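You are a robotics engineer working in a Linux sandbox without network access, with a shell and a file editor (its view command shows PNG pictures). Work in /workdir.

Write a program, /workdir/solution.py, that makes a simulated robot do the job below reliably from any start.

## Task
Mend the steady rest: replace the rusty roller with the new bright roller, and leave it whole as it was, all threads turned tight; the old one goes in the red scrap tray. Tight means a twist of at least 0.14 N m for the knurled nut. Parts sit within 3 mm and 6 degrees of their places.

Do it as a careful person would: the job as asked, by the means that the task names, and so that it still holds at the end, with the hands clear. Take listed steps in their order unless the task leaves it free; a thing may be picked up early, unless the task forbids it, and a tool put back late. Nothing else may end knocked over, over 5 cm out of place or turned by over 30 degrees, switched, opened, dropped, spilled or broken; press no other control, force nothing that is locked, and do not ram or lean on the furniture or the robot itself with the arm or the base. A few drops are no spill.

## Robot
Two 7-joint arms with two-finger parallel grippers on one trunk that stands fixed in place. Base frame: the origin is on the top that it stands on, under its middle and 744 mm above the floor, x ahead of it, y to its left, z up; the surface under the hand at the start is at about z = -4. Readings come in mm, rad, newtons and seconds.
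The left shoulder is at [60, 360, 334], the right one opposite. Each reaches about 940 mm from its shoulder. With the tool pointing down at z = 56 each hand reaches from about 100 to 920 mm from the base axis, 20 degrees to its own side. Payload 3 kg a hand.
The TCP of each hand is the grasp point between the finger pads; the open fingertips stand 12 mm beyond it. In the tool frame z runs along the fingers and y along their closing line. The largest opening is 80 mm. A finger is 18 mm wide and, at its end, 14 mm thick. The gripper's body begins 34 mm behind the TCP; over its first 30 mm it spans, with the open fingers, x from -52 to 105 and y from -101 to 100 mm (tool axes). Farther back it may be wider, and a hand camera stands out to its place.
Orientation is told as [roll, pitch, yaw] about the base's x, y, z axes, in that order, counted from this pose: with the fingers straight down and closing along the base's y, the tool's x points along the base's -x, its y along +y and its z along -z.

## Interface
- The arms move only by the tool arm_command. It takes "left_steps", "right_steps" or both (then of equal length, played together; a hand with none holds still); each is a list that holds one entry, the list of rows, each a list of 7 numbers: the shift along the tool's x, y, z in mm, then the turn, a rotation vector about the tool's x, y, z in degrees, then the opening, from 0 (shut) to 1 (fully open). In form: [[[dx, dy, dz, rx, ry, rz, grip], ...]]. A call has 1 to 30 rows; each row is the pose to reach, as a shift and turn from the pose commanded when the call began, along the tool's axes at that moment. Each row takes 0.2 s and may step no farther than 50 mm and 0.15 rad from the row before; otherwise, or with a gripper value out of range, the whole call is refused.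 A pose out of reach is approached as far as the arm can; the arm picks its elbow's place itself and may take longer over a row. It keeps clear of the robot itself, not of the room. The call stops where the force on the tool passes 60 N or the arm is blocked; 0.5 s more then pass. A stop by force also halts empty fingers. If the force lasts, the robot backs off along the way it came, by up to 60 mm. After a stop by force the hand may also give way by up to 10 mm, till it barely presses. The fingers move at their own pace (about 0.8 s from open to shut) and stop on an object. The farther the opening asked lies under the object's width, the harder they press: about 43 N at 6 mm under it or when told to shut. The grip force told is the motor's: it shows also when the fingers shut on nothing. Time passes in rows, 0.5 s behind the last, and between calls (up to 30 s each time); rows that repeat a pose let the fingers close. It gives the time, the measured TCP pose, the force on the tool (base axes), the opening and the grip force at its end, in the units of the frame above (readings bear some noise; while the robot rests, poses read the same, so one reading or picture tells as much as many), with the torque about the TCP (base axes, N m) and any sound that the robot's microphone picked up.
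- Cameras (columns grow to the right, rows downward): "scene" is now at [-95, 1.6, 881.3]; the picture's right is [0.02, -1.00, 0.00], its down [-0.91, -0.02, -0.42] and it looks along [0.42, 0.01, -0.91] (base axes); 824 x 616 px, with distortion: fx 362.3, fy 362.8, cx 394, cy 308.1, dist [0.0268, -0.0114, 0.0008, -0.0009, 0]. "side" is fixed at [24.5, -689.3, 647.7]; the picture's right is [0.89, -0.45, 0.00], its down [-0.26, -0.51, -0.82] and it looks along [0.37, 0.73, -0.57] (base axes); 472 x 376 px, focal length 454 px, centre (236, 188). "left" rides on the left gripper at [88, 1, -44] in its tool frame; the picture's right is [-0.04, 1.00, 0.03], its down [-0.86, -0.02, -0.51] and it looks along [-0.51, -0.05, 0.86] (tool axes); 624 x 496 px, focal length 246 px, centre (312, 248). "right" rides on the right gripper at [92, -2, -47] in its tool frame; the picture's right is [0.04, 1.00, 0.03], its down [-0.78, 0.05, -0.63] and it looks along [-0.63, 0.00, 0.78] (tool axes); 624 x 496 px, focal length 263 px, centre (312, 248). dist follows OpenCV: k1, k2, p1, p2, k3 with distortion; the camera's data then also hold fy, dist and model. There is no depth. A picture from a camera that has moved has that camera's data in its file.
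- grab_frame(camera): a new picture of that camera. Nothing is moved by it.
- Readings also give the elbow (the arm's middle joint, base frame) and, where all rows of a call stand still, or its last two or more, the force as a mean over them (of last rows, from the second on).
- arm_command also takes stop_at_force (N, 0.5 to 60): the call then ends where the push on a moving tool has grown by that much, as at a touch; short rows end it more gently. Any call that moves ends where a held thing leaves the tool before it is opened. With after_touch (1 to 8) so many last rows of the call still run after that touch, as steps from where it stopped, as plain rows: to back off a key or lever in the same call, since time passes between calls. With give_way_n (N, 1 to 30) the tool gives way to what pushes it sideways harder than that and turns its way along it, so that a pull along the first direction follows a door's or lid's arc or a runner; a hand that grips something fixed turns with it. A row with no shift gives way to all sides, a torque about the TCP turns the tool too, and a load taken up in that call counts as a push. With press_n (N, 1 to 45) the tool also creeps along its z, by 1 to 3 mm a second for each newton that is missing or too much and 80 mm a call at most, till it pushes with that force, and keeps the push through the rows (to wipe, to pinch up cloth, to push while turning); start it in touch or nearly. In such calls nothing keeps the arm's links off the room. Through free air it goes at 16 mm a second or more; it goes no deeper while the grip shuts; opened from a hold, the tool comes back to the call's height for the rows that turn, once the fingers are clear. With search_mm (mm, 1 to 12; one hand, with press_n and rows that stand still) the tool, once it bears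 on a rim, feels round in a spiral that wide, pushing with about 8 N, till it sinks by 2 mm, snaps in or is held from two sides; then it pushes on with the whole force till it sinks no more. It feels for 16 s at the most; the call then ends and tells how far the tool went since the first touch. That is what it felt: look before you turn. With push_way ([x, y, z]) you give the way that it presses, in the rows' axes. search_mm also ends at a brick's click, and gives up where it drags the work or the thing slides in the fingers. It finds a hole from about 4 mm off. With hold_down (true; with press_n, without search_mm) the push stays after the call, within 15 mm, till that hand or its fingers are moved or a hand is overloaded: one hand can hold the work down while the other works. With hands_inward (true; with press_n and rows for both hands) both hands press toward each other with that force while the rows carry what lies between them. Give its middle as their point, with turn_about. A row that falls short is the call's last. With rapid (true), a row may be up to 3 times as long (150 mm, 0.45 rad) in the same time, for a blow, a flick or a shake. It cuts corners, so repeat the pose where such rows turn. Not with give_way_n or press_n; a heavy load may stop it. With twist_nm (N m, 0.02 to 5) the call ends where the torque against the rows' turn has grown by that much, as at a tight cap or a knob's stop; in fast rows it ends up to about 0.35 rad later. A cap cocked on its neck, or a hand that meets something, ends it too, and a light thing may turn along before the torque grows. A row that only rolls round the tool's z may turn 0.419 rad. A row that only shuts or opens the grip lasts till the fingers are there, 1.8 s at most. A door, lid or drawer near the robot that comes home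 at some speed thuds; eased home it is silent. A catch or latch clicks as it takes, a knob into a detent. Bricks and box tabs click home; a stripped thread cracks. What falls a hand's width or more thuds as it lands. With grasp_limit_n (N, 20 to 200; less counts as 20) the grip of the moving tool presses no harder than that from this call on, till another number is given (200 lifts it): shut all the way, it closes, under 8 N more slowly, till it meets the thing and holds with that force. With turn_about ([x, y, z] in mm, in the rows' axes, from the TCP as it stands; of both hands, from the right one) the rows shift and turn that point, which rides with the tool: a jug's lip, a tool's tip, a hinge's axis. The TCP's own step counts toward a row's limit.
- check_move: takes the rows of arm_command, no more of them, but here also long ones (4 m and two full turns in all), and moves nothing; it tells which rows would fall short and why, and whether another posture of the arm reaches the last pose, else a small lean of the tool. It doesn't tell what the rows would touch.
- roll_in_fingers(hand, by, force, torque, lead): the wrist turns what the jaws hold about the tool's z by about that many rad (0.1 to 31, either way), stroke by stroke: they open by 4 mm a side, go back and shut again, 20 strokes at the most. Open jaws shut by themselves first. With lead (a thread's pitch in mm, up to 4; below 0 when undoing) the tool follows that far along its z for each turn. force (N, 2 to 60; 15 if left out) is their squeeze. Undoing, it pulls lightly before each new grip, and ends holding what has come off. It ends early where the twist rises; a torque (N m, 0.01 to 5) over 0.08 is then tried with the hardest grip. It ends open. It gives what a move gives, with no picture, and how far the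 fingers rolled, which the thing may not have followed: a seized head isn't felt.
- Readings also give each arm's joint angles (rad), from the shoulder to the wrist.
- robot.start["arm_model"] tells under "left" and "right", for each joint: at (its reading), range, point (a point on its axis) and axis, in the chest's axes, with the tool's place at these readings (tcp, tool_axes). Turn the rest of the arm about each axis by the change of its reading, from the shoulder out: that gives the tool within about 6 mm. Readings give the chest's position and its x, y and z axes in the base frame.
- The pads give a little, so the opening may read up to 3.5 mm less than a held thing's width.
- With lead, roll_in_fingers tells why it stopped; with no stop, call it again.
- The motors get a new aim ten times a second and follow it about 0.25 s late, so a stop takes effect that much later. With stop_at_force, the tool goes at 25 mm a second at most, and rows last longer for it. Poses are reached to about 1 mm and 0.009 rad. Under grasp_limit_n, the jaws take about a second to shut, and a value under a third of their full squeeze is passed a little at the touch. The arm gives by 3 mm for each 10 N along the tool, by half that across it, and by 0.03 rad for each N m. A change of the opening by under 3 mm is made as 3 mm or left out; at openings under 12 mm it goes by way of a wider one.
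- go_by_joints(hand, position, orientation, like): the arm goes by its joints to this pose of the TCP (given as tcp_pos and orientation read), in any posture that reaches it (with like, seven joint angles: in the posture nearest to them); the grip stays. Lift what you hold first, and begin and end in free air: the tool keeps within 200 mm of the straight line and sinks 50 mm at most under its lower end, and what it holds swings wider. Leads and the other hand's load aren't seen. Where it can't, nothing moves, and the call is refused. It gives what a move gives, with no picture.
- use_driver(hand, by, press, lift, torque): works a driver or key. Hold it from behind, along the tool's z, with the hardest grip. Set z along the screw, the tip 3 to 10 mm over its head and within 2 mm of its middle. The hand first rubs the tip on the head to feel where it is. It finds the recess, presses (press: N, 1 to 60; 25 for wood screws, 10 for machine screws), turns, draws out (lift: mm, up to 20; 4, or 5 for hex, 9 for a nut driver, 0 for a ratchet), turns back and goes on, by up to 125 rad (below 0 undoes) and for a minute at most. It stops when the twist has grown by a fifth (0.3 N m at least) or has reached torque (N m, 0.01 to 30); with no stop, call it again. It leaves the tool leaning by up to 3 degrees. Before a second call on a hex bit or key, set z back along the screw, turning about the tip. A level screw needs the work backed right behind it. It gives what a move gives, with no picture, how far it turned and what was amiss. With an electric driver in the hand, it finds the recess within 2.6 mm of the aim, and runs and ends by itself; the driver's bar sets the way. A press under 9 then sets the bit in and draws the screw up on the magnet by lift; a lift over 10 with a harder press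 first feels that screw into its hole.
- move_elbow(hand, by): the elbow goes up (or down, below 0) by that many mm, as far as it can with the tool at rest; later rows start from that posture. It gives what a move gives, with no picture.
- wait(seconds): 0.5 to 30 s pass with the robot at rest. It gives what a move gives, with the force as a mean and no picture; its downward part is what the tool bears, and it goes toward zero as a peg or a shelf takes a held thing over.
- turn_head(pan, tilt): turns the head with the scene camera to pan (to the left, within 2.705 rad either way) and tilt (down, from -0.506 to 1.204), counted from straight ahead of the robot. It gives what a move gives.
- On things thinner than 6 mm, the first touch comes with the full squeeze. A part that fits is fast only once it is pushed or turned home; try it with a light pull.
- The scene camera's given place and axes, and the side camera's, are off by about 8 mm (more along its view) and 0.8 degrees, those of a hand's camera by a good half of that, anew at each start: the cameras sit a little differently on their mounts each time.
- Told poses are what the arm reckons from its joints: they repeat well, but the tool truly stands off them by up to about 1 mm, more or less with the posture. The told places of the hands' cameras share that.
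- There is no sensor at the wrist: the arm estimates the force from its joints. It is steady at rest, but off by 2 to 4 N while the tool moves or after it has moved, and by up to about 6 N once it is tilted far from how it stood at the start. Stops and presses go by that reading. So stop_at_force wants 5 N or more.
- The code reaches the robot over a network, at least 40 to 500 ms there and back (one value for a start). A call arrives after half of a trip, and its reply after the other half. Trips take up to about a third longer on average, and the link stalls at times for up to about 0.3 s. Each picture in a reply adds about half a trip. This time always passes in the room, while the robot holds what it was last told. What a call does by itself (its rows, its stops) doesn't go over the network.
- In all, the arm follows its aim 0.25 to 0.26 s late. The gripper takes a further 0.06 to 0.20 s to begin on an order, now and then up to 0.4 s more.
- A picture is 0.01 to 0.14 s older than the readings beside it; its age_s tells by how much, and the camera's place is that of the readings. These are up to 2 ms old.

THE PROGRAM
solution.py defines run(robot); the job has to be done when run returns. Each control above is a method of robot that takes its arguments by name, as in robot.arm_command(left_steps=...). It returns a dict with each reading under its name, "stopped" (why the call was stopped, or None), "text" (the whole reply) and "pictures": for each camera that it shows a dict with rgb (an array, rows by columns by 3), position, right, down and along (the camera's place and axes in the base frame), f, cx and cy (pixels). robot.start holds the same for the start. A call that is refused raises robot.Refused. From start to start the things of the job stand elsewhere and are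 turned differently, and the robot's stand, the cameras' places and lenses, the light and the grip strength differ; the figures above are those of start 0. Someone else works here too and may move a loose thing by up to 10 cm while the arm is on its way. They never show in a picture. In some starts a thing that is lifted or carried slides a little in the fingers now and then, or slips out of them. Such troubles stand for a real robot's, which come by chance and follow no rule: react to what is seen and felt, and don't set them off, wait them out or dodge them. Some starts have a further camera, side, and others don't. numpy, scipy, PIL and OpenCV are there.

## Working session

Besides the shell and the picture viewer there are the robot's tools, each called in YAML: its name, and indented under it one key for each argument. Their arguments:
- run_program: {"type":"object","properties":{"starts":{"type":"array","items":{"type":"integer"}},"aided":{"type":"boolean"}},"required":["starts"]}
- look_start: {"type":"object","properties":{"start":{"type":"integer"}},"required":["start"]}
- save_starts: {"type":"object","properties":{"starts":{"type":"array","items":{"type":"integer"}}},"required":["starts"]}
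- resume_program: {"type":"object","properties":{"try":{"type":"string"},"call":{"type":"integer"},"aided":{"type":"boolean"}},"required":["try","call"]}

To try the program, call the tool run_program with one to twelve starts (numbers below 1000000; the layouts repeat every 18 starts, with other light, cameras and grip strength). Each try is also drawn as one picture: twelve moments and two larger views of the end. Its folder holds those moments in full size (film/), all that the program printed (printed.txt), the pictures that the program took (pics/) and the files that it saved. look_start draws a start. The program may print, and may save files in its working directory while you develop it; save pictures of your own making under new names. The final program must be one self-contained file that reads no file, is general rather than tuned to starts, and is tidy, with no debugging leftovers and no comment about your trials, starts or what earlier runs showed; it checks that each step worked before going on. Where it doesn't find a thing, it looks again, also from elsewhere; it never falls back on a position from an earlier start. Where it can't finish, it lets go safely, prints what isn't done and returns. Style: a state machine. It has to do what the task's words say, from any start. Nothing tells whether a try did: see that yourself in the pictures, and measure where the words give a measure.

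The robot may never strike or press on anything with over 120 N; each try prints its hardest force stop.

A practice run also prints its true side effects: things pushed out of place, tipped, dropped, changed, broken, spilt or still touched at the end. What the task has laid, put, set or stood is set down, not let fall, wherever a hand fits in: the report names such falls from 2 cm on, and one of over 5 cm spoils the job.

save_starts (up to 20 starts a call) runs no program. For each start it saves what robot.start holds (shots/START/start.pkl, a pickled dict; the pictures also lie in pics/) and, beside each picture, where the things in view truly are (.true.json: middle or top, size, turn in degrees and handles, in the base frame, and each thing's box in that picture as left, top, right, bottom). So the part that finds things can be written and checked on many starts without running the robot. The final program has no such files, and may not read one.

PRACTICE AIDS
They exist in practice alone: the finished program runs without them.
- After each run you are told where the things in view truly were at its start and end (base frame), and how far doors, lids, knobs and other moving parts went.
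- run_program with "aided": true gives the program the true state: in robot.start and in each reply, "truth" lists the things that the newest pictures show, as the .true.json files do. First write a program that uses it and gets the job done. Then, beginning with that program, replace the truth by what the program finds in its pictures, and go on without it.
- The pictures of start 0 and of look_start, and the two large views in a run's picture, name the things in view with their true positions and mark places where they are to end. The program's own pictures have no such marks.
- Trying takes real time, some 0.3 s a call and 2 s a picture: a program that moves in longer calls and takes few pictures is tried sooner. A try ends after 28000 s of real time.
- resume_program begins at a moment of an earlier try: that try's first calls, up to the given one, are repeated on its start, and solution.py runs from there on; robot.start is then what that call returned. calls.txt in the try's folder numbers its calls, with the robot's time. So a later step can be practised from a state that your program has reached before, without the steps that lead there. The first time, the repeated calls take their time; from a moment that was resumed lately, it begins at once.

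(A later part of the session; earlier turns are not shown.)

```bash
cd /workdir && cat src/c1_fit.py src/c2_things.py
```

```text
# ---------------------------------------------------------------- fitting shapes to pictures

# Colour weights that are larger on the inner side of an edge than on its outer side.
LIGHT = np.array([1.0, 1.0, 1.0]) / 3
DARK = -LIGHT
GREEN = np.array([-1.0, 1.0, 0.0])
BRASS = np.array([0.5, 0.5, -1.0])
RUST = np.array([1.0, -0.5, -0.5])
ANY = np.zeros(3)  # stands for any change of colour
FAR, EITHER, NEAR = -1, 0, 1  # an edge counts where its wall faces away from the camera, always, or toward it


def edge_rows(points, outward, cue, wall, rounding):
    """Level edge points as rows: place, level outward direction, colour cue, wall side, radius of the edge."""
    count = len(points)
    return np.column_stack([points, at_height(outward, 0.0), np.tile(cue, (count, 1)),
                            np.full(count, wall), np.full(count, rounding)])


def circle_edge(radius, z, cue, wall, rounding=0.0, centre=(0.0, 0.0), hollow=False):
    count = int(np.clip(2.5 * radius, 36, 140))
    spokes = heading(np.linspace(0, 2 * np.pi, count, endpoint=False))
    return edge_rows(at_height(centre + radius * spokes, z), -spokes if hollow else spokes, cue, wall, rounding)


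def box_edge(box, angle, cue, wall, rounding):
    near, far, half, top = box
    corners = np.array([[near, -half], [far, -half], [far, half], [near, half]], float)
    points, outward = [], []
    for a, b in zip(corners, np.roll(corners, -1, axis=0)):
        length = np.linalg.norm(b - a)
        out = turned((b - a) / length, -np.pi / 2)
        for t in np.linspace(0.12, 0.88, 18 if length > 80 else 7):
            points.append(a + t * (b - a) - rounding * out)
            outward.append(out)
    return edge_rows(at_height(turned(points, angle), top - rounding), turned(outward, angle), cue, wall, rounding)


class Pose:
    """Where a shape stands, how large it is and how much of its outline a fit has seen."""

    def __init__(self, origin, axes=np.eye(3), scale=1.0, support=0.0):
        self.origin, self.axes, self.scale, self.support = np.array(origin, float), axes, scale, support

    @classmethod
    def level(cls, origin, yaw, scale):
        return cls(origin, Rotation.from_euler("z", yaw).as_matrix(), scale)

    @property
    def yaw(self):
        return bearing(self.axes[:, 0])

    @property
    def tilt(self):
        return float(np.arccos(min(1.0, abs(self.axes[2, 2]))))

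    def place(self, points):
        return self.origin + self.scale * np.asarray(points) @ self.axes.T

    def changed(self, change, frame):
        """Shifted, turned and scaled by seven numbers, counted along the frame's axes."""
        turn = Rotation.from_rotvec(frame @ change[3:6]).as_matrix()
        return Pose(self.origin + frame @ change[:3], turn @ self.axes, self.scale * (1 + change[6]))


class Matches:
    """The edges that a picture shows within reach (pixels) of a shape's expected outline."""

    def __init__(self, view, shape, pose, reach):
        edges = shape.edges
        points, outward = pose.place(edges[:, :3]), edges[:, 3:6] @ pose.axes.T
        rays = view.position - points
        facing = np.sum(outward * rays, axis=1) / np.linalg.norm(rays, axis=1)
        used = ((edges[:, 9] == EITHER) | (edges[:, 9] * facing > 0.04)) & view.shows(points)
        used &= shape.in_sight(edges[:, :3], (view.position - pose.origin) @ pose.axes / pose.scale)
        edges, points, outward = edges[used], points[used], outward[used]
        self.view, self.expected = view, len(edges)
        self.points, self.normals, self.offsets = np.zeros((0, 3)), np.zeros((0, 2)), np.zeros(0)
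        if not self.expected:
            return
        pixels = view.project(points)
        along = view.project(points + 0.5 * np.cross(pose.axes[:, 2], outward)) - pixels
        along /= np.linalg.norm(along, axis=1, keepdims=True) + 1e-9
        normals = turned(along, np.pi / 2)
        normals *= np.sign(np.sum(normals * (view.project(points + 0.5 * outward) - pixels), axis=1))[:, None]
        grazing = np.cross(np.cross(pose.axes[:, 2], outward), view.position - points)
        grazing /= np.linalg.norm(grazing, axis=1, keepdims=True)
        bulge = np.abs(np.sum(normals * (view.project(points + grazing * edges[:, 10:] * pose.scale) - pixels), axis=1))
        steps = np.arange(-reach - 2, reach + 2.1, 0.5)
        lines = pixels[:, None] + (bulge[:, None] + steps)[..., None] * normals[:, None]
        colours = np.mean([view.colours(lines + k * along[:, None]) for k in (-1.2, 0.0, 1.2)], axis=0)
        slopes, cues = -2 * ndimage.gaussian_filter1d(colours, 1.6, axis=1, order=1), edges[:, None, 6:9]
        fall = np.where(cues.any(axis=2), np.sum(slopes * cues, axis=2), np.abs(slopes).mean(axis=2))
        peak = (fall >= np.roll(fall, 1, axis=1)) & (fall > np.roll(fall, -1, axis=1)) & (np.abs(steps) <= reach)
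        merit = np.where(peak & (fall > 1.5), fall * np.exp(-(steps / reach) ** 2), 0.0)
        found = np.flatnonzero(merit.max(axis=1) > 0)
        best = merit[found].argmax(axis=1)
        before, top, after = (fall[found, best + k] for k in (-1, 0, 1))
        shift = steps[best] + 0.25 * (before - after) / (before - 2 * top + after)
        self.points, self.normals = edges[found, :3], normals[found]
        self.offsets = np.sum(pixels[found] * self.normals, axis=1) + shift

    def errors(self, pose):
        return np.sum(self.view.project(pose.place(self.points)) * self.normals, axis=1) - self.offsets

    def agreeing(self, pose):
        """How many edges lie where the pose wants them, to about a pixel or 0.7 mm."""
        ranges = np.linalg.norm(pose.place(self.points) - self.view.position, axis=1)
        return np.sum(np.abs(self.errors(pose)) < np.maximum(1.2, 0.7 * self.view.focal[0] / ranges))


def fit(views, shape, guess, spread, reaches=(8, 4, 2.5), frame=np.eye(3)):
    """Moves the shape until its outline lies on the views' edges.

    spread tells how far each number may be off: three shifts, three turns and the scale, and, to calibrate
    the views' camera too, six more for its mount. Returns the pose and the mount.
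    """
    spread = np.pad(np.array(spread, float), (0, 13 - len(spread)))
    free = np.flatnonzero(spread)

    def apply(values):
        change = np.zeros(13)
        change[free] = values * spread[free]
        if spread[7]:
            for view in views:
                view.remount(change[7:])
        return guess.changed(change, frame), change[7:]

    def errors(values):
        pose = apply(values)[0]
        return np.concatenate([match.errors(pose) for match in matches])

    values = np.zeros(len(free))
    for reach in reaches:
        matches = [Matches(view, shape, apply(values)[0], reach) for view in views]
        for _ in range(3):
            weights = 1 / np.sqrt(1 + (errors(values) / (0.25 * reach)) ** 2)
            values = least_squares(lambda v: np.concatenate([weights * errors(v), v]), values, method="lm",
                                   xtol=1e-3, ftol=1e-3).x
    pose, mount = apply(values)
    pose.support = sum(match.agreeing(pose) for match in matches) / max(sum(match.expected for match in matches), 12)
    return pose, mount


def fit_near(view, shape, guess, spread, frame=np.eye(3)):
    """The best of several fits to one view, begun at the guess and at points around it."""
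    spread = np.pad(np.array(spread, float), (0, 7 - len(spread)))
    starts = [np.zeros(7)] + [sign * shift * np.eye(7)[axis] for shift in np.arange(3.0, 25.0, 3.0)
                              for axis in range(3) for sign in (1, -1) if shift <= 1.5 * spread[axis]]
    best = Pose(guess.origin, guess.axes, guess.scale)
    for start in starts:
        pose = fit([view], shape, guess.changed(start, frame), spread, frame=frame)[0]
        best = max(best, pose, key=lambda option: option.support)
        if best.support > 0.92:
            break
    return best


# ---------------------------------------------------------------- the things of the job, at scale 1

RING = (72.8, 100.0, 24.5)          # inner radius, outer radius, top
HOUSING = (69.2, 106.0, 18.6, 37.3)  # boxes along a spoke: from, to, half width, top
FOOT = (88.0, 122.1, 71.9, 29.8)
KNOB = (106.0, 135.0, 13.0, 37.0)
QUILL = (34.0, 70.0, 13.0, 34.0)
SPOKES = np.radians([-60.0, 60.0, 180.0])
STUD_CIRCLE, STUD_RADIUS, STUD_TOP = 47.0, 6.0, 73.0
THREAD_START, PITCH = 70.0, 1.25


class Kind:
    """A kind of ring-shaped part. Its origin is the middle of its underside; seat is its height on the stud."""

    def __init__(self, radius, height, seat, feature, bands, circles):
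        self.radius, self.height, self.seat = radius, height, seat
        self.feature, self.bands = feature, bands  # what stands out from above, and between which radii
        self.edges = np.vstack([circle_edge(*circle) for circle in circles])
        self.feature_height = height if len(bands) > 1 else height / 2

    @staticmethod
    def in_sight(points, eye):
        return np.full(len(points), eye[2] > 0)


NUT = Kind(12.0, 13.0, 62.0, darkness, [(0, 12)],
           [(11, 12, ANY, FAR, 1), (11, 1, DARK, NEAR, 1), (11.8, 12.7, LIGHT, NEAR), (4.1, 12.1, DARK, FAR)])
COLLAR = Kind(14.0, 10.0, 52.0, brass_share, [(5, 14)],
              [(13, 9, BRASS, FAR, 1), (13, 1, BRASS, NEAR, 1)])
RUSTY = Kind(20.0, 18.0, 34.0, rust_share, [(6, 11), (14, 21)],
             [(19, 17, ANY, FAR, 1), (19, 1, ANY, NEAR, 1), (14.8, 18, -RUST, EITHER), (10, 18, RUST, EITHER)])
BRIGHT = Kind(20.0, 18.0, 34.0, darkness, [(0, 6), (10, 14.8)],
              [(14.8, 18, DARK, EITHER), (10, 18, LIGHT, EITHER)])
STACK = (BRIGHT, COLLAR, NUT)


def inside_box(xy, box, angle):
    u, v = np.moveaxis(turned(xy, -angle), -1, 0)
    return (u >= box[0]) & (u <= box[1]) & (np.abs(v) <= box[2])


class RestShape:
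    """The steady rest: a green ring with a foot and three housings, each with a stud and its stack."""

    def __init__(self):
        self.grid = Grid((0, 0), 140, 1.0)
        xy = self.grid.xy
        radius = np.linalg.norm(xy, axis=-1)
        self.frame = RING[2] * ((radius >= RING[0]) & (radius <= RING[1]))
        edges = [circle_edge(RING[1] - 1, RING[2] - 1, GREEN, FAR, 1.0),
                 circle_edge(RING[0] + 1, RING[2] - 1, GREEN, FAR, 1.0, hollow=True)]
        for box, angle in [(FOOT, 0.0)] + [(HOUSING, angle) for angle in SPOKES]:
            self.frame = np.maximum(self.frame, box[3] * inside_box(xy, box, angle))
            edges.append(box_edge(box, angle, GREEN, FAR, 2.0))
        self.green = self.frame > 0
        for angle in SPOKES:
            for box in (KNOB, QUILL):
                self.frame = np.maximum(self.frame, box[3] * inside_box(xy, box, angle))
        self.frame_edges = np.vstack(edges)
        self.stack([STACK] * 3)

    def stack(self, kinds_on_studs):
        """Sets which parts sit on each stud."""
        self.heights, edges = self.frame, [self.frame_edges]
        for angle, kinds in zip(SPOKES, kinds_on_studs):
            centre = STUD_CIRCLE * heading(angle)
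            radius = np.linalg.norm(self.grid.xy - centre, axis=-1)
            for size, top in [(STUD_RADIUS, STUD_TOP)] + [(kind.radius, kind.seat + kind.height) for kind in kinds]:
                self.heights = np.maximum(self.heights, top * (radius <= size))
            if NUT in kinds:
                edges.append(circle_edge(NUT.radius - 1, NUT.seat + NUT.height - 1, ANY, FAR, 1.0, centre))
        self.edges = np.vstack(edges)

    def in_sight(self, points, eye):
        """Which edge points no other piece hides, and which have no green piece right behind a green edge."""
        rays = (eye - points) / np.maximum(eye[2] - points[:, 2:], 1.0)
        before = points[:, None] + np.arange(4.0, 56.0, 2.0)[:, None] * rays[:, None]
        behind = points + (RING[2] - points[:, 2:]) * rays + 2 * self.edges[:, 3:6]
        backed = (points[:, 2] > RING[2]) & (self.edges[:, 7] == GREEN[1]) & self.green[self.grid.cell(behind)]
        return np.all(self.heights[self.grid.cell(before)] < before[..., 2], axis=1) & ~backed


# ---------------------------------------------------------------- finding things

BENCH_MIDDLE, BENCH_HALF = (300.0, 0.0), (360.0, 620.0)


def spot_rest(view, shape, bench, centre=BENCH_MIDDLE, half=BENCH_HALF):
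    """The steady rest's rough pose, by its green ring and then its foot; None if it is not in view."""
    grid = Grid(centre, half, 3.0)
    rgb, seen = view.plan(grid, bench + 22)
    green = np.where(seen, 2 * green_share(rgb) - 1, 0).astype(np.float32)
    rings = []
    for scale in (0.88, 0.94, 1.0, 1.06, 1.12):
        radius = np.linalg.norm(Grid((0, 0), 138, grid.step).xy, axis=-1) / scale
        band, around = np.abs(radius - 87) < 14, (np.abs(radius - 55) < 12) | (np.abs(radius - 112) < 9)
        score = cv2.filter2D(green, -1, band / band.sum() - around / around.sum(), borderType=cv2.BORDER_CONSTANT)
        rings.append((score.max(), scale, grid.xy[np.unravel_index(score.argmax(), score.shape)]))
    score, scale, middle = max(rings, key=lambda ring: ring[0])
    if score < 0.6:
        return None
    outline = shape.grid.xy[::3, ::3]
    outer = np.abs(np.linalg.norm(outline, axis=-1) - 122) < 18
    outline, wanted = scale * outline[outer], shape.green[::3, ::3][outer]
    yaw = max(np.radians(np.arange(-180, 180, 2)),
              key=lambda angle: (wanted - wanted.mean()) @ (green + seen)[grid.cell(middle + turned(outline, angle))])
    return Pose.level(at_height(middle, bench), yaw, scale)


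def calibrate(views, shape, rough):
    """The steady rest's pose and the camera's mount, from views of one hand camera taken all around it."""
    spots = [spot_rest(view, shape, rough.origin[2], rough.origin, 220) for view in views]
    spots = [spot for spot in spots if spot is not None] or [rough]
    guess = Pose.level(np.median([spot.origin for spot in spots], axis=0),
                       rough.yaw + np.median([0.0] + [wrap(spot.yaw - rough.yaw) for spot in spots]),
                       np.mean([spot.scale for spot in spots]))
    spread = [20, 20, 10, 0, 0, 0.1, 0.06, 5, 5, 8, 0.01, 0.01, 0.01]
    return fit(views, shape, guess, spread, (22, 22, 14, 14, 8, 8, 4, 4, 2.5, 2.5))


def rust_on_studs(views, rest):
    """How rusty the roller on each stud looks, from 0 to 1."""
    rim = 17.5 * heading(np.linspace(0, 2 * np.pi, 40))
    points = rest.place(at_height(STUD_CIRCLE * heading(SPOKES)[:, None] + rim, RUSTY.seat + RUSTY.height))
    seen = np.array([view.shows(points) for view in views])
    rust = np.array([rust_share(view.colours(view.project(points))) for view in views])
    return (rust * seen).sum(axis=(0, 2)) / np.maximum(seen.sum(axis=(0, 2)), 1)


def spot_parts(view, kind, scale, z, centre=BENCH_MIDDLE, half=BENCH_HALF, count=4):
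    """The likeliest places of a part of this kind that stands at height z, best first."""
    grid = Grid(centre, half, 1.5)
    rgb, seen = view.plan(grid, z + scale * kind.feature_height)
    feature = kind.feature(rgb).astype(np.float32)
    radius = np.linalg.norm(Grid((0, 0), 36, grid.step).xy, axis=-1) / scale
    window = radius < kind.bands[-1][1] + 8
    pattern = cv2.GaussianBlur(sum(1.0 * (radius >= a) * (radius <= b) for a, b in kind.bands), (0, 0), 0.7)
    pattern = window * (pattern - pattern[window].mean()) / pattern[window].std() / window.sum()
    mean, square = (cv2.filter2D(image, -1, window / window.sum()) for image in (feature, feature ** 2))
    score = seen * cv2.filter2D(feature, -1, pattern) / np.sqrt(np.maximum(square - mean ** 2, 0) + 0.01)
    peaks = np.argwhere((score == ndimage.maximum_filter(score, 15)) & (score > 0.35))
    peaks = sorted(map(tuple, peaks), key=lambda cell: -score[cell])
    return [Pose(at_height(grid.xy[cell], z), scale=scale, support=score[cell]) for cell in peaks[:count]]


def spot_tray(view, bench, centre=BENCH_MIDDLE, half=BENCH_HALF):
    """The red tray's middle, yaw and half sizes; None if it is not in view."""
    grid = Grid(centre, half, 2.5)
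    red = np.ones(grid.shape, bool)
    for height in (3.0, 27.0):
        rgb, seen = view.plan(grid, bench + height)
        red &= ndimage.binary_fill_holes(ndimage.binary_closing(seen & (red_share(rgb) > 0.5), iterations=3))
    labels, count = ndimage.label(ndimage.binary_opening(red, iterations=3))
    if not count:
        return None
    cells = grid.xy[labels == 1 + np.argmax(np.bincount(labels.ravel())[1:])]
    middle, size, angle = cv2.minAreaRect(cells.astype(np.float32))
    if min(size) < 60:
        return None
    return np.array(middle), np.radians(angle), np.array(size) / 2 + grid.step / 2


def spot_leaflet(view, bench, rest):
    """The two ends of the leaflet's lower edge, the long light edge behind the steady rest; None if not seen."""
    grid = Grid((250, 0), (150, 520), 3.0)
    found = []
    for angle in np.radians(np.arange(-30, 31, 1.5)):
        xy = rest.origin[:2] + turned(grid.xy, angle)
        light = np.log(view.colours(view.project(at_height(xy, bench))).mean(axis=-1) + 8)
        rise = ramp(np.roll(light, -2, axis=0) - np.maximum(np.roll(light, 2, axis=0), np.roll(light, 4, axis=0)),
                    0.03, 0.25)
        rise[:4], rise[-2:] = 0, 0
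        share = ndimage.uniform_filter(rise, (3, 130), mode="constant")
        row, column = np.unravel_index(np.argmax(share - 3e-4 * grid.xy[..., 0]), share.shape)
        gain = np.cumsum(rise[row] - 0.5 * share[row, column])
        first, last = np.argmin(gain[:column + 1]), column + np.argmax(gain[column:])
        found.append((share[row, column], xy[row, first], xy[row, last]))
    share, first, last = max(found, key=lambda edge: edge[0])
    return np.array([first, last]) if share > 0.4 else None


def spot_clutter(view, grid, bench):
    """Where the bench is not bare: coloured, or much lighter or darker than its surroundings."""
    rgb, seen = view.plan(grid, bench)
    rgb = cv2.GaussianBlur(rgb, (0, 0), 1.0)
    dark = darkness(rgb)
    odd = (np.hypot(*tints(rgb)) > 0.3) | (np.abs(dark - ndimage.median_filter(dark, 15)) > 0.3)
    return odd | ~seen
```

```bash
cd /workdir && cat src/d1_arm.py src/d2_bench.py
```

```text
# ---------------------------------------------------------------- arms

def hand_outline(opening):
    """Points on the underside of the fingers, the gripper's body and its camera, in the tool frame."""
    points = []
    for side in (-1, 1):
        for x in (-9, 0, 9):
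            points += [(x, side * (opening / 2 + out), z) for out, z in
                       ((0, FINGERTIP), (7, FINGERTIP), (14, FINGERTIP), (22, -8), (32, -18), (42, -28))]
    points += [(x, y, -34) for x in np.linspace(-52, 52, 7) for y in np.linspace(-101, 101, 12)]
    points += [(x, y, -34) for x in np.linspace(66, 105, 4) for y in np.linspace(-33, 33, 5)]
    points += [(x, y, -64) for x in (-65, 0, 65) for y in (-110, -55, 0, 55, 110)]
    points += [(125, y, -55) for y in (-33, 0, 33)]
    return np.array(points, float)


class Link:
    """The robot and its newest readings."""

    def __init__(self, robot):
        self.robot = robot
        self.readings = robot.start

    def call(self, control, **arguments):
        reply = getattr(self.robot, control)(**arguments)
        if "left_tcp_pos" in reply:
            self.readings = reply
        return reply


class Arm:
    """One arm, moved in the base frame."""

    def __init__(self, link, name):
        self.link, self.name = link, name
        self.asked_opening = FULL_OPENING
        self.load = None  # the part between the fingers

    def read(self, what):
        return np.array(self.link.readings[f"{self.name}_{what}"], float)

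    @property
    def position(self):
        return self.read("tcp_pos")

    @property
    def axes(self):
        return Rotation.from_euler("xyz", self.read("orientation")).as_matrix() @ FINGERS_DOWN

    @property
    def opening(self):
        return float(self.read("opening"))

    def outline(self, opening=None):
        points = hand_outline(self.opening if opening is None else opening)
        if self.load is None:
            return points
        rim = self.opening / 2 * heading(np.linspace(0, 2 * np.pi, 12, endpoint=False))
        return np.vstack([points, at_height(np.vstack([rim, [0, 0]]), FINGERTIP + 8)])

    def send(self, rows, **options):
        """Plays rows of shift and turn; raises Slipped if the held part is gone afterwards."""
        rows = [[*map(float, row), self.asked_opening / FULL_OPENING] for row in rows]
        reply = self.link.call("arm_command", **{f"{self.name}_steps": [rows]}, **options)
        if self.load is not None and ("left the tool" in (reply["stopped"] or "") or self.opening < 5):
            raise Slipped(f"the {self.load.name} has slipped out of the fingers")
        return reply

    def rows_through(self, poses):
        """Base-frame poses as rows from the present pose, their turns kept continuous past half a turn."""
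        position, axes = self.position, self.axes
        rows, before = [], np.zeros(3)
        for aim, aim_axes in poses:
            turn = Rotation.from_matrix(axes.T @ aim_axes).as_rotvec()
            long_way = turn * (1 - 2 * np.pi / max(np.linalg.norm(turn), 1e-9))
            before = min((turn, long_way), key=lambda option: np.linalg.norm(option - before))
            rows.append([*(axes.T @ (aim - position)), *np.degrees(before)])
        return rows

    def can_follow(self, way, then=()):
        """Whether the arm can go along the way, and then through a few more poses."""
        picks = np.unique(np.linspace(0, len(way) - 1, 30 - len(then)).round().astype(int))
        rows = [[*map(float, row), self.asked_opening / FULL_OPENING]
                for row in self.rows_through([*(way[i] for i in picks), *then])]
        reply = self.link.call("check_move", **{f"{self.name}_steps": [rows]})
        return "would fall short" not in reply["text"]

    def line(self, aim, axes=None, step=15.0, **options):
        """A short straight move in one call."""
        position, start = self.position, self.axes
        shift = start.T @ (aim - position)
        turn = np.zeros(3) if axes is None else Rotation.from_matrix(start.T @ axes).as_rotvec()
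        count = int(np.clip(np.ceil(max(np.linalg.norm(shift) / step, np.linalg.norm(turn) / 0.12)), 1, 30))
        last = np.concatenate([shift, np.degrees(turn)])
        return self.send([last * (i + 1) / count for i in range(count)], **options)

    def settle(self, aim, axes):
        """Takes out what a move has left of its error."""
        for _ in range(3):
            askew = Rotation.from_matrix(self.axes.T @ axes).magnitude()
            if np.linalg.norm(aim - self.position) < 0.4 and askew < 0.006:
                break
            self.line(aim, axes)

    def jaws(self, opening, force=200):
        self.asked_opening = float(np.clip(opening, 0.0, FULL_OPENING))
        self.send([np.zeros(6)] * 2, grasp_limit_n=force)

    def grip(self):
        """Meets the part gently, then holds it firmly."""
        self.jaws(0, force=20)
        self.jaws(0)

    def route(self, terrain, aim, yaw, lean=0.0, margin=14.0):
        """Poses that lead to the aim: around the own shoulder, over all obstacles, within the wrist's range."""
        start, axes = self.position, self.axes
        shoulder, start_yaw = SHOULDER[self.name], yaw_of(axes)
        swing = wrap(bearing(aim[:2] - shoulder) - bearing(start[:2] - shoulder))
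        to_middle = swing + SIDE[self.name] * (WRIST_MIDDLE - self.read("joint angles")[6])
        turn = to_middle + wrap(yaw - start_yaw - to_middle)
        start_tilt = Rotation.from_matrix(tool_axes(start_yaw).T @ axes).as_rotvec()
        end_tilt = np.array([0.0, lean, 0.0])
        nearest = min(OWN_REACH, distance(start, shoulder), distance(aim, shoulder))
        count = int(max(distance(start, aim) / 15, (abs(turn) + np.linalg.norm(end_tilt - start_tilt)) / 0.13)) + 2
        outline, places, attitudes, floors = self.outline(), [], [], []
        for t in np.linspace(0, 1, count):
            offset = ((1 - t) * start + t * aim)[:2] - shoulder
            place = shoulder + offset * max(1.0, nearest / np.linalg.norm(offset))
            tilt = Rotation.from_rotvec((1 - t) * start_tilt + t * end_tilt).as_matrix()
            attitude = tool_axes(start_yaw + t * turn) @ tilt
            places.append(place)
            attitudes.append(attitude)
            floors.append(margin - terrain.clearance(at_height(place, 0.0) + outline @ attitude.T))
        heights = np.maximum(ndimage.maximum_filter1d(floors, 3), np.linspace(start[2], aim[2], count))
        heights = np.minimum(np.maximum.accumulate(heights), np.maximum.accumulate(heights[::-1])[::-1])
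        corners = [(at_height(p, z), a) for p, z, a in zip(places, heights, attitudes)] + [(aim, attitudes[-1])]
        poses, before = [], start
        for corner, attitude in corners:
            pieces = int(np.linalg.norm(corner - before) / 17) + 1
            poses += [(before + (corner - before) * (i + 1) / pieces, attitude) for i in range(pieces)]
            before = corner
        return poses

    def travel(self, terrain, aim, yaw, lean=0.0):
        """Goes through free air to the aim."""
        axes = tool_axes(yaw, lean)
        for _ in range(3):
            poses = self.route(terrain, aim, yaw, lean)
            for first in range(0, len(poses), 30):
                stretch = poses[first:first + 30]
                reply = self.send(self.rows_through(stretch))
                if "force" in (reply["stopped"] or ""):
                    raise Trouble(f"the {self.name} hand met something on its way")
                if reply["stopped"] or np.linalg.norm(self.position - stretch[-1][0]) > 10:
                    break
            if np.linalg.norm(self.position - aim) < 4 and Rotation.from_matrix(self.axes.T @ axes).magnitude() < 0.05:
                return
        raise Trouble(f"the {self.name} hand did not get to {np.round(aim)}")


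# ---------------------------------------------------------------- what stands on the bench

TRAY_FLOOR, TRAY_RIM = 4.0, 32.0
LEAFLET_SLOPE, LEAFLET_TOP = 1.4, 300.0
WALL_BEHIND = 170.0  # there is free room up to this far behind the leaflet's lower edge
LOW_THINGS = 45.0  # apart from the studs and the leaflet, nothing on the bench is higher
AROUND = heading(np.linspace(0, 2 * np.pi, 8, endpoint=False))


class Place(Enum):
    STUD = "on its stud"
    CAUGHT = "caught above its seat"
    LOOSE = "lying loose"
    HAND = "in the hand"
    TRAY = "in the scrap tray"
    LOST = "not found"


class Part:
    def __init__(self, name, kind, place, goal):
        self.name, self.kind, self.place, self.goal = name, kind, place, goal
        self.pose = None  # as last seen


class Bench:
    """What is known of the things on the bench."""

    def __init__(self):
        self.shape = RestShape()
        self.rest = self.tray = self.leaflet = None
        self.worn = None  # which stud had the rusty roller
        self.old = Part("rusty roller", RUSTY, Place.STUD, Place.TRAY)
        self.new = Part("new roller", BRIGHT, Place.LOST, Place.STUD)
        self.collar = Part("collar", COLLAR, Place.STUD, Place.STUD)
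        self.nut = Part("nut", NUT, Place.STUD, Place.STUD)
        self.parts = (self.old, self.new, self.collar, self.nut)
        self.grid = Grid(BENCH_MIDDLE, BENCH_HALF, 4.0)
        self.clutter = np.zeros(self.grid.shape, bool)

    @property
    def level(self):
        return 0.0 if self.rest is None else self.rest.origin[2]

    @property
    def scale(self):
        return self.rest.scale

    def stacked(self):
        """The parts on the worn stud, from the bottom up."""
        return [part for part in self.parts if part.place in (Place.STUD, Place.CAUGHT)]

    def on_stud(self, height, stud=None):
        """The pose of a part at this height on a stud, by default on the worn one."""
        spoke = SPOKES[self.worn if stud is None else stud]
        return Pose(self.rest.place(at_height(STUD_CIRCLE * heading(spoke), height)), scale=self.scale)

    def outside_tray(self, xy):
        """How far points lie outside the tray's rim; below 0 inside it."""
        middle, yaw, half = self.tray
        return np.max(np.abs(turned(xy[..., :2] - middle, -yaw)) - half, axis=-1)

    def leaflet_heights(self, xy, pad):
        first, last = self.leaflet
        along, before = np.moveaxis(turned(xy - (first + last) / 2, -bearing(last - first)), -1, 0)
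        wide = np.abs(along) < distance(first, last) / 2 + 2 * pad
        return wide * np.clip(LEAFLET_SLOPE * (pad - before), 0, LEAFLET_TOP)

    def heights(self, xy, but=None):
        """How high the things at these points stand over the bench."""
        local = turned(xy - self.rest.origin[:2], -self.rest.yaw) / self.scale
        layers = [self.scale * self.shape.heights[self.shape.grid.cell(local)], self.leaflet_heights(xy, 6.0),
                  TRAY_RIM * (np.abs(self.outside_tray(xy) + 2) < 4),
                  1000.0 * (xy[..., 0] > self.leaflet[:, 0].mean() + WALL_BEHIND)]
        layers += [(part.pose.origin[2] - self.level + self.scale * part.kind.height)
                   * (np.linalg.norm(xy - part.pose.origin[:2], axis=-1) < self.scale * part.kind.radius)
                   for part in self.parts if part.place in (Place.LOOSE, Place.TRAY) and part is not but]
        return np.max(layers, axis=0)

    def has_room(self, points, pad, but=None):
        """Whether the points keep this far from all things."""
        return np.all(points[:, 2:] > self.level + self.heights(points[:, None, :2] + pad * AROUND, but))

    def clearance(self, points):
        """How far the lowest of the points is above the free air in which the hands travel."""
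        if self.leaflet is None:
            return points[:, 2].min() - LEAFLET_TOP
        over_studs = np.linalg.norm(points[:, :2] - self.rest.origin[:2], axis=1) < 85 * self.scale
        tops = np.where(over_studs, self.scale * (STUD_TOP + 6), LOW_THINGS)
        return np.min(points[:, 2] - self.level - np.maximum(tops, self.leaflet_heights(points[:, :2], 12.0)))

    def in_the_open(self, view, part, pose):
        """Whether a part could be seen there, with nothing between it and the camera."""
        top = pose.place([0, 0, part.kind.height])
        ray = top + np.linspace(0, 1, 200)[:, None] * (view.position - top)
        return self.has_room(ray, 0.0, part)

    def free_spots(self, shoulder):
        """Bare places near the worn stud where a part can wait, best first."""
        xy = self.grid.xy
        taken = (self.heights(xy) > 0) | (self.outside_tray(xy) < 0)
        taken |= np.linalg.norm(xy - self.rest.origin[:2], axis=-1) < 125 * self.scale
        room, bare = (self.grid.step * ndimage.distance_transform_edt(~mask) for mask in (taken, self.clutter))
        cost = np.linalg.norm(xy - self.on_stud(0).origin[:2], axis=-1)
        cost += 20 * np.maximum(70 - room, 0) + 5 * np.maximum(35 - bare, 0) + 5 * np.maximum(170 - xy[..., 0], 0)
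        cost += 5 * np.maximum(np.linalg.norm(xy - shoulder, axis=-1) - 650, 0)
        for axis in SHOULDER.values():
            cost += 8 * np.maximum(320 - np.linalg.norm(xy - axis, axis=-1), 0)
        lowest = cost == ndimage.minimum_filter(cost, 15)
        return xy[lowest][np.argsort(cost[lowest])[:4]]
```

```bash
cd /workdir && cat src/e_job.py
```

```text
# ---------------------------------------------------------------- the job

SEEN = 0.72          # share of an outline that has to be found to believe a fit
TIGHT = 0.22         # twist (N m) that a nut has to bear; the task asks for 0.14
SIDE_GAP = 7.0       # room between each open finger and the part
MOST_SETBACKS = 14
HEAD_LOOKS = [(0.0, 1.15), (0.45, 1.1), (-0.45, 1.1), (0.0, 0.9)]
LEANS = (0.0, 0.2, 0.33, 0.45, 0.57)


class State(Enum):
    SURVEY = auto()
    MEASURE = auto()
    CHOOSE = auto()
    SEARCH = auto()
    UNSCREW = auto()
    PICK_UP = auto()
    LAY_ASIDE = auto()
    SCRAP = auto()
    FIT = auto()
    TIGHTEN = auto()
    FINISH = auto()
    DONE = auto()


class Job:
    """The state machine. Each state's method does one step, checks it and returns the next state."""

    def __init__(self, robot):
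        self.link = Link(robot)
        self.arms = [Arm(self.link, "right"), Arm(self.link, "left")]  # in the order of preference
        self.greys = {name: grey_point(picture["rgb"]) for name, picture in robot.start["pictures"].items()}
        self.mounts = {}
        self.bench = Bench()
        self.part = None         # the part being worked on
        self.hold = None         # the held part's pose in the tool frame
        self.loose_nuts = []     # the studs whose nuts are not yet known to be tight
        self.setbacks = 0

    def run(self):
        state = State.SURVEY
        while state is not State.DONE:
            try:
                state = getattr(self, state.name.lower())()
            except (Trouble, self.link.robot.Refused) as trouble:
                print(f"{state.name}: {trouble}")
                state = self.after_setback(trouble)

    def after_setback(self, trouble):
        if isinstance(trouble, Slipped):
            self.part.place, self.arm.load = Place.LOST, None
            self.part.pose = Pose(at_height(self.arm.position, self.bench.level))
        self.setbacks += 1
        if self.setbacks > MOST_SETBACKS:
            return State.FINISH
        return State.SURVEY if self.bench.worn is None else State.CHOOSE

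    # ------------------------------------------------------------ looking

    def picture(self, camera, tool=None):
        picture = self.link.call("grab_frame", camera=camera)["pictures"][camera]
        return View(picture, self.greys[camera], tool, self.mounts.get(camera))

    def look(self):
        view = self.picture(self.arm.name, (self.arm.position, self.arm.axes, self.arm.opening))
        if self.arm.load:
            self.see_hold(view)
            view.loaded = True
        return view

    def look_down_on(self, place, arms=None):
        """A view from high above a place on the bench."""
        place = np.array(place[:2])
        for axis in SHOULDER.values():
            place = axis + (place - axis) * max(1.0, 240 / distance(place, axis))
        self.hover(at_height(place, self.bench.level + 140), leans=(0.3, 0.45, 0.0), arms=arms)
        return self.look()

    def overviews(self):
        """Pictures of the whole bench with the arms out of the way, each with the head turned differently."""
        for arm in self.arms:
            self.park(arm)
        for pan, tilt in HEAD_LOOKS:
            self.link.call("turn_head", pan=pan, tilt=tilt)
            yield self.picture("scene")

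    def spot(self, what, finder):
        for view in self.overviews():
            found = finder(view)
            if found is not None:
                return found
        raise Trouble(f"the {what} is not to be seen")

    def spot_rest_again(self):
        bench = self.bench
        rough = self.spot("steady rest", lambda view: spot_rest(view, bench.shape, bench.level))
        bench.rest = Pose(rough.origin, rough.axes, bench.scale)

    def calibrate_hand(self):
        """Looks at the steady rest from all round, which tells its pose and how the hand's camera sits."""
        arm, bench = self.arm, self.bench
        arm.jaws(FULL_OPENING)
        views, middle = [], bench.rest.origin[:2]
        for twist, lean, height in ((-1.2, 0, 170), (0.2, 0.4, 130), (1.6, 0, 120), (2.7, 0.4, 150), (0.8, 0, 200)):
            yaw = bearing(middle - SHOULDER[arm.name]) - SIDE[arm.name] * twist
            aim = at_height(middle + (30 + 60 * lean) * heading(yaw), height)
            if arm.can_follow(arm.route(bench, aim, yaw, lean)):
                arm.travel(bench, aim, yaw, lean)
                views.append(self.look())
        rest, mount = calibrate(views, bench.shape, bench.rest) if len(views) > 2 else (None, None)
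        if rest is None or rest.support < 0.8:
            self.spot_rest_again()
            raise Trouble("the views of the steady rest do not agree")
        bench.rest, self.mounts[arm.name] = rest, mount
        return views

    def track_rest(self, view):
        bench = self.bench
        rest = fit([view], bench.shape, bench.rest, [3, 3, 0, 0, 0, 0.03], (12, 6, 4, 2.5))[0]
        if rest.support < 0.55:
            self.spot_rest_again()
            view = self.look_down_on(bench.rest.origin, [self.arm])
            bench.rest = fit([view], bench.shape, bench.rest, [15, 15, 0, 0, 0, 0.1], (22, 14, 14, 8, 4, 2.5))[0]
            raise Trouble("the steady rest was not where it had been")
        bench.rest = rest

    def see_loose(self, view, centre, half):
        """The part's pose if this view shows it lying within half of the centre, else None."""
        bench, part = self.bench, self.part
        guesses = spot_parts(view, part.kind, bench.scale, bench.level, centre, half, count=12)
        poses = []
        for guess in [guess for guess in guesses if bench.in_the_open(view, part, guess)][:4]:
            guess.origin[2] += TRAY_FLOOR * (bench.outside_tray(guess.origin) < 0)
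            poses.append(fit_near(view, part.kind, guess, [4, 4]))
        return max((pose for pose in poses if pose.support > SEEN), key=lambda pose: pose.support, default=None)

    def see_on_stud(self, view, kind, stud=None):
        """The pose of a part of this kind if the view shows it on the stud, at whatever height, else None."""
        poses = [fit([view], kind, self.bench.on_stud(height, stud), [0.3, 0.3, 3])[0]
                 for height in np.arange(kind.seat, STUD_TOP + 1, 2.5)]
        return max((pose for pose in poses if pose.support > 0.55), key=lambda pose: pose.support, default=None)

    def see_hold(self, view):
        """Measures how the part sits in the fingers."""
        tcp, axes, _ = view.tool
        guess = Pose(tcp + axes @ self.hold.origin, axes @ self.hold.axes, self.bench.scale)
        pose = fit_near(view, self.part.kind, guess, [0.7, 0.7, 5, 0, 0.1], axes)
        if pose.support > SEEN:
            self.hold = Pose((pose.origin - tcp) @ axes, axes.T @ pose.axes)
        self.hold.support = pose.support

    # ------------------------------------------------------------ moving

    def park(self, arm):
        aim = np.array([300.0, 640.0 * SIDE[arm.name], 330.0])
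        if np.linalg.norm(arm.position - aim) > 20:
            arm.travel(self.bench, aim, 0.3 * SIDE[arm.name])

    def take_arm(self, arm):
        if arm is not self.arm:
            self.park(self.arm)
            self.arm = arm

    def yaws_with_room(self, arm, target, opening, lean):
        """The yaws at which the hand has room at the target, the roomiest and most natural first."""
        outline, costs = hand_outline(opening), {}
        outline = outline[np.linalg.norm(outline[:, :2], axis=1) > 18]
        for twist in np.radians(np.arange(-90, 166, 15)):
            yaw = bearing(target[:2] - SHOULDER[arm.name]) - SIDE[arm.name] * twist
            points = target + outline @ tool_axes(yaw, lean).T
            room = sum(self.bench.has_room(points, pad, self.part) for pad in (2.0, 6.0, 10.0))
            if self.bench.has_room(points, 2.0, self.part):
                costs[yaw] = abs(twist) - room
        return sorted(costs, key=costs.get)

    def hover(self, target, opening=FULL_OPENING, above=0.0, leans=(0.0,), arms=None):
        """Brings a hand over the target so that it can go straight down to it. Returns the tool's axes."""
        arms = arms or ([self.arm] if self.arm.load else self.arms)
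        for lean in leans:
            for arm in arms:
                if not 245 - 180 * lean < distance(target, SHOULDER[arm.name]) < 800:
                    continue
                yaws = self.yaws_with_room(arm, target, opening, lean)
                for yaw in yaws[:2] + yaws[3:12:4]:
                    self.take_arm(arm)
                    axes, aim = tool_axes(yaw, lean), target + above * UP
                    way = arm.route(self.bench, aim, yaw, lean)
                    if arm.can_follow(way, [(target, axes), (aim + 20 * UP, axes)]):
                        if arm.name not in self.mounts:
                            self.calibrate_hand()
                        arm.travel(self.bench, aim, yaw, lean)
                        return axes
        raise OutOfReach(f"no hand gets to {np.round(target)}")

    def hover_over_stud(self, kind, stud=None):
        seat = self.bench.on_stud(kind.seat, stud)
        above = self.bench.scale * (STUD_TOP - kind.seat) + 24
        return self.hover(self.grip_point(kind, seat), self.wide(kind), above, arms=[self.arm])

    def wide(self, kind):
        return 2 * (self.bench.scale * kind.radius + SIDE_GAP)

    def grip_point(self, kind, pose, axes=FINGERS_DOWN):
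        """Where the TCP holds a part, with the fingertips just short of its underside."""
        height = self.bench.scale * kind.height
        lowest = FINGERTIP * abs(axes[2, 2]) + 9 * abs(axes[2, 0])
        grip = max(lowest + 1.8, height - 1)
        return at_height(pose.origin - (grip - height / 2) * axes[:, 2], pose.origin[2] + grip)

    def lower(self, aim, axes, force=8.0):
        """Lines up over the aim and goes straight down until there or until a touch. Returns how far short it is."""
        self.arm.settle(at_height(aim, self.arm.position[2]), axes)
        if self.arm.position[2] - aim[2] > 14:
            if self.arm.line(aim + 10 * UP, axes, step=4.0, stop_at_force=force)["stopped"]:
                return self.arm.position[2] - aim[2]
        self.arm.line(aim, axes, step=1.5, stop_at_force=force)
        return self.arm.position[2] - aim[2]

    def lift(self, height):
        """Goes straight up until the TCP is this high over the bench, without tugging at anything."""
        aim = at_height(self.arm.position, self.bench.level + height)
        if aim[2] > self.arm.position[2]:
            self.arm.line(aim, step=5.0, stop_at_force=14.0)
        return self.arm.position[2] > aim[2] - 5

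    def begin_hold(self, pose):
        arm, part = self.arm, self.part
        if abs(arm.opening + 1 - 2 * self.bench.scale * part.kind.radius) > 3.5:
            arm.jaws(self.wide(part.kind))
            part.place = Place.LOST
            raise Trouble(f"the fingers did not close on the {part.name}")
        self.hold = Pose((pose.origin - arm.position) @ arm.axes, arm.axes.T @ pose.axes)
        arm.load, part.place = part, Place.HAND

    def let_go(self, place):
        arm, part = self.arm, self.part
        part.pose = Pose(arm.position + arm.axes @ self.hold.origin, scale=self.bench.scale)
        arm.load, part.place = None, place
        arm.jaws(arm.opening + 9)

    def resting_point(self, floor, axes):
        """Where the TCP is when the held part rests on this point of a level surface."""
        rim = self.bench.scale * self.part.kind.radius * np.linalg.norm((axes @ self.hold.axes)[:2, 2])
        return floor + rim * UP - axes @ self.hold.origin

    def set_down(self, floor, axes):
        """Lowers the held part until it bears on the surface, and lets go."""
        short = self.lower(self.resting_point(floor, axes) - 5 * UP, axes, force=6.0)
        if short > 12:
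            raise Trouble(f"something is in the way under the {self.part.name}")
        self.arm.line(self.arm.position + 1.0 * UP)
        self.let_go(Place.LOOSE)
        self.part.pose.origin[2] = floor[2]
        self.lift(70)

    def reach_nut(self, stud):
        """Puts the open fingers round the nut on a stud. Returns how far the nut is above its seat."""
        arm, bench = self.arm, self.bench
        seat = bench.on_stud(NUT.seat, stud)
        if np.linalg.norm(arm.position - self.grip_point(NUT, seat)) > 16:
            self.hover_over_stud(NUT, stud)
            self.track_rest(self.look())
        arm.jaws(self.wide(NUT))
        axes = tool_axes(yaw_of(arm.axes))
        for _ in range(3):
            nut = self.see_on_stud(self.look(), NUT, stud)
            if nut is None:
                if stud == bench.worn:
                    bench.nut.place, bench.nut.pose = Place.LOST, seat
                break
            aim = self.grip_point(NUT, nut)
            near = arm.position[2] - aim[2] < 8
            if self.lower(aim, axes) > 2.5:
                break
            if near:
                return nut.origin[2] - seat.origin[2]
        self.lift(bench.scale * STUD_TOP + 40)
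        raise Trouble("the fingers did not get round the nut")

    def roll(self, by, torque):
        """Turns the nut stroke by stroke. Returns why that stopped."""
        lead = float(np.sign(by) * PITCH * self.bench.scale)
        reply = self.link.call("roll_in_fingers", hand=self.arm.name, by=by, force=30, torque=torque, lead=lead)
        self.arm.asked_opening = self.arm.opening
        return reply["stopped"] or ""

    def bears_twist(self):
        """Twists the nut clockwise with the hardest grip. Returns whether it stood up to the full twist."""
        arm = self.arm
        room = WRIST_HALF_RANGE + SIDE[arm.name] * (arm.read("joint angles")[6] - WRIST_MIDDLE)
        if room < 1.0:
            arm.line(arm.position, tool_axes(yaw_of(arm.axes) + 1.0))
        arm.grip()
        arm.send([[0, 0, 0, 0, 0, 1.0 * (i + 1)] for i in range(30)], twist_nm=TIGHT + 0.08)
        twist = arm.read("wrist_torque")[2]
        arm.jaws(self.wide(NUT))
        return twist - arm.read("wrist_torque")[2] >= TIGHT

    # ------------------------------------------------------------ states

    def survey(self):
        """Finds the steady rest, the tray and the leaflet with the head's camera."""
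        bench = self.bench
        for view in self.overviews():
            rest, tray = spot_rest(view, bench.shape, bench.level), spot_tray(view, bench.level)
            leaflet = None if rest is None else spot_leaflet(view, bench.level, rest)
            if tray is not None and leaflet is not None:
                bench.rest, bench.tray, bench.leaflet = rest, tray, leaflet
                self.overview = view
                return State.MEASURE
        raise Trouble("the steady rest, the tray or the leaflet is not to be seen")

    def measure(self):
        """Measures the steady rest from close by, finds its rusty roller and corrects the head's camera."""
        bench, view = self.bench, self.overview
        rust = rust_on_studs(self.calibrate_hand(), bench.rest)
        if rust.max() < 2 * np.median(rust) + 0.08:
            raise Trouble("no roller looks rusty")
        error = bench.rest.origin - spot_rest(view, bench.shape, bench.level).origin
        self.mounts["scene"] = np.concatenate([error @ view.told_axes, np.zeros(3)])
        view.remount(self.mounts["scene"])
        bench.tray, bench.leaflet = spot_tray(view, bench.level), bench.leaflet + error[:2]
        bench.clutter = spot_clutter(view, bench.grid, bench.level)
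        bench.worn = int(rust.argmax())
        bench.shape.stack([() if stud == bench.worn else STACK for stud in range(3)])
        self.loose_nuts = [(bench.worn + i) % 3 for i in range(3)]
        return State.CHOOSE

    def choose(self):
        """Picks the next step from where the parts are."""
        bench = self.bench
        if self.arm.load:
            if bench.old.place is not Place.TRAY:
                return State.SCRAP if self.part is bench.old else State.LAY_ASIDE
            return State.FIT
        lost = [part for part in bench.parts if part.place is Place.LOST]
        waiting = [part for part in bench.parts if part.place is not part.goal]
        if lost:
            self.part = lost[0]
            return State.SEARCH
        if bench.old in bench.stacked():
            self.part = bench.stacked()[-1]
            return State.UNSCREW if self.part is bench.nut else State.PICK_UP
        if waiting:
            self.part = waiting[0]
            return State.PICK_UP
        self.part = bench.nut
        return State.TIGHTEN if self.loose_nuts else State.FINISH

    def places_to_search(self):
        bench, part = self.bench, self.part
        if part.pose is not None:
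            yield part.pose.origin
        for view in itertools.chain([self.overview] if part.pose is None else [], itertools.islice(self.overviews(), 2)):
            guesses = spot_parts(view, part.kind, bench.scale, bench.level, count=30)
            yield from [guess.origin for guess in guesses if bench.in_the_open(view, part, guess)][:3]
        yield from bench.rest.origin[:2] + 230 * AROUND

    def search(self):
        """Looks for a part: on the stud, where it was last, where the head's camera suggests, and all around."""
        bench, part = self.bench, self.part
        self.arm.jaws(max(self.arm.opening, self.wide(part.kind)))
        if part.pose is not None and distance(part.pose.origin, bench.on_stud(0).origin) < 40:
            self.hover_over_stud(part.kind)
            view = self.look()
            self.track_rest(view)
            pose = self.see_on_stud(view, part.kind)
            if pose is not None:
                seated = part is bench.nut or pose.origin[2] < bench.on_stud(part.kind.seat).origin[2] + 2
                part.pose, part.place = pose, Place.STUD if seated else Place.CAUGHT
                return State.CHOOSE
        for place in self.places_to_search():
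            try:
                pose = self.see_loose(self.look_down_on(place), place, 160)
            except OutOfReach:
                continue
            if pose is not None:
                scrapped = part is bench.old and bench.outside_tray(pose.origin) < -15
                part.pose, part.place = pose, Place.TRAY if scrapped else Place.LOOSE
                return State.CHOOSE
        self.setbacks += MOST_SETBACKS // 2
        raise Trouble(f"the {part.name} is not to be found")

    def unscrew(self):
        """Turns the nut off its thread and lifts it off the stud."""
        bench = self.bench
        for _ in range(8):
            self.reach_nut(bench.worn)
            if "come off" in self.roll(-31.0, 0.6):
                self.arm.jaws(0)
                self.begin_hold(Pose(self.arm.position - 15 * UP))
                if self.lift(bench.scale * STUD_TOP + 30):
                    return State.CHOOSE
                self.let_go(Place.STUD)
        raise Trouble("the nut does not come off")

    def pick_up(self):
        """Takes the part off the stud or up from where it lies, looking at it again on the way down."""
        bench, part = self.bench, self.part
        if part.place is Place.LOOSE:
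            axes = self.hover(self.grip_point(part.kind, part.pose) + 2 * UP, self.wide(part.kind), 60, LEANS)
        else:
            axes = self.hover_over_stud(part.kind)
        self.arm.jaws(self.wide(part.kind))
        view = self.look()
        if part.place is Place.LOOSE:
            pose = self.see_loose(view, part.pose.origin, 20) or self.see_loose(view, part.pose.origin, 130)
            if pose is not None and distance(pose.origin, part.pose.origin) > 8:
                part.pose = pose
                raise Trouble(f"the {part.name} has moved")
        else:
            self.track_rest(view)
            part.pose = bench.on_stud(part.kind.seat)
            pose = self.see_on_stud(view, part.kind)
        if pose is not None and self.lower(self.grip_point(part.kind, pose, axes), axes) < 2.5:
            pose = fit_near(self.look(), part.kind, pose, [2, 2])
            if pose.support > 0.5:
                self.arm.settle(self.grip_point(part.kind, pose, axes), axes)
                self.arm.grip()
                was = part.place
                self.begin_hold(pose)
                if self.lift(45 if was is Place.LOOSE else bench.scale * STUD_TOP + 30):
                    return State.CHOOSE
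                self.let_go(was)
        part.place = Place.LOST
        raise Trouble(f"the {part.name} could not be taken")

    def lay_aside(self):
        """Sets the held part down, level, on a bare place."""
        bench, part = self.bench, self.part
        self.look()
        lean = float(np.clip(np.arcsin(self.hold.axes[0, 2]), -0.15, 0.6))
        for spot in bench.free_spots(SHOULDER[self.arm.name]):
            floor = at_height(spot, bench.level)
            try:
                axes = self.hover(floor + 18 * UP, self.wide(part.kind), 50, [lean if abs(lean) > 0.05 else 0.0])
            except OutOfReach:
                continue
            bench.clutter |= np.linalg.norm(bench.grid.xy - spot, axis=-1) < 20
            self.set_down(floor, axes)
            return State.CHOOSE
        raise Trouble(f"there is no place for the {part.name}")

    def hover_over_tray(self):
        """Hovers over the tray's middle, or else over its side away from the shoulder. Returns that place."""
        bench = self.bench
        middle = bench.tray[0]
        line = middle + np.arange(0.0, 50.0, 2.0)[:, None] * heading(bearing(middle - SHOULDER[self.arm.name]))
        farthest = line[max(np.sum(bench.outside_tray(line) < -31) - 1, 0)]
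        for lean, spot in itertools.product(LEANS, (middle, farthest)):
            floor = at_height(spot, bench.level + TRAY_FLOOR)
            with suppress(OutOfReach):
                return floor, self.hover(floor + (17 + 16 * lean) * UP, self.arm.opening + 8, 45, [lean])
        raise OutOfReach("the hand does not get into the tray")

    def scrap(self):
        """Sets the rusty roller down in the tray."""
        bench, part = self.bench, self.part
        expected = bench.tray[0]
        bench.tray = (spot_tray(self.look_down_on(expected), bench.level, expected, 220)
                      or self.spot("tray", lambda view: spot_tray(view, bench.level)))
        if distance(bench.tray[0], expected) > 25:
            raise Trouble("the tray has moved")
        try:
            floor, axes = self.hover_over_tray()
        except OutOfReach:
            self.arms.sort(key=lambda arm: arm is self.arm)
            self.setbacks += 3
            return State.LAY_ASIDE
        view, points = self.look(), floor + at_height(20 * AROUND[None], 0.0)
        if np.any(view.shows(points) & (tints(view.colours(view.project(points)))[0] < 0.25)):
            raise Trouble("the tray is not under the hand")
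        self.set_down(floor, axes)
        part.place = Place.LOST
        return State.CHOOSE

    def fit(self):
        """Puts the held part over the stud and down to its seat, or the nut down to the start of its thread."""
        arm, bench, part = self.arm, self.bench, self.part
        if self.hold.tilt > 0.1:
            return State.LAY_ASIDE
        axes = self.hover_over_stud(part.kind)
        self.track_rest(self.look())
        if self.hold.support < SEEN or self.hold.tilt > 0.1:
            self.setbacks += 1
            return State.LAY_ASIDE
        seat = bench.on_stud(THREAD_START if part is bench.nut else part.kind.seat).origin
        aim = seat - axes @ self.hold.origin
        short = self.lower(aim - 3 * UP, axes, force=6.0) - 3
        for _ in range(3):
            if short < 1.0:
                break
            arm.send([np.zeros(6)] * 15, press_n=12, search_mm=3)
            short = arm.position[2] - aim[2]
        if short > 1.0:
            self.lift(bench.scale * STUD_TOP + 30)
            raise Trouble(f"the {part.name} does not go down the stud")
        if part is bench.nut:
            arm.send([np.zeros(6)] * 8, press_n=6)
            arm.load, part.place = None, Place.STUD
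            self.roll(31.0, TIGHT)
            return State.CHOOSE
        self.let_go(Place.LOST)
        return State.CHOOSE

    def tighten(self):
        """Runs the next nut down until it is on its seat and bears the full twist."""
        stud = self.loose_nuts[0]
        for _ in range(8):
            proud = self.reach_nut(stud)
            if proud < 1.5 and (self.bears_twist() or self.bears_twist()):
                self.loose_nuts.remove(stud)
                self.lift(self.bench.scale * STUD_TOP + 30)
                return State.CHOOSE
            self.roll(31.0, TIGHT)
        raise Trouble("a nut does not turn tight")

    def finish(self):
        """Lets go, takes the hands clear and tells what is not done."""
        steps = [self.lay_aside] if self.arm.load else []
        for step in steps + [lambda arm=arm: self.park(arm) for arm in self.arms]:
            try:
                step()
            except (Trouble, self.link.robot.Refused) as trouble:
                print(f"FINISH: {trouble}")
                self.arm.load = None
        open_points = [f"the {part.name} is {part.place.value}" for part in self.bench.parts if part.place is not part.goal]
        if self.loose_nuts:
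            open_points.append(f"{len(self.loose_nuts)} of the nuts are not known to be tight")
        print("Not done: " + "; ".join(open_points) if open_points else "The steady rest is mended.")
        return State.DONE


def run(robot):
    Job(robot).run()
```

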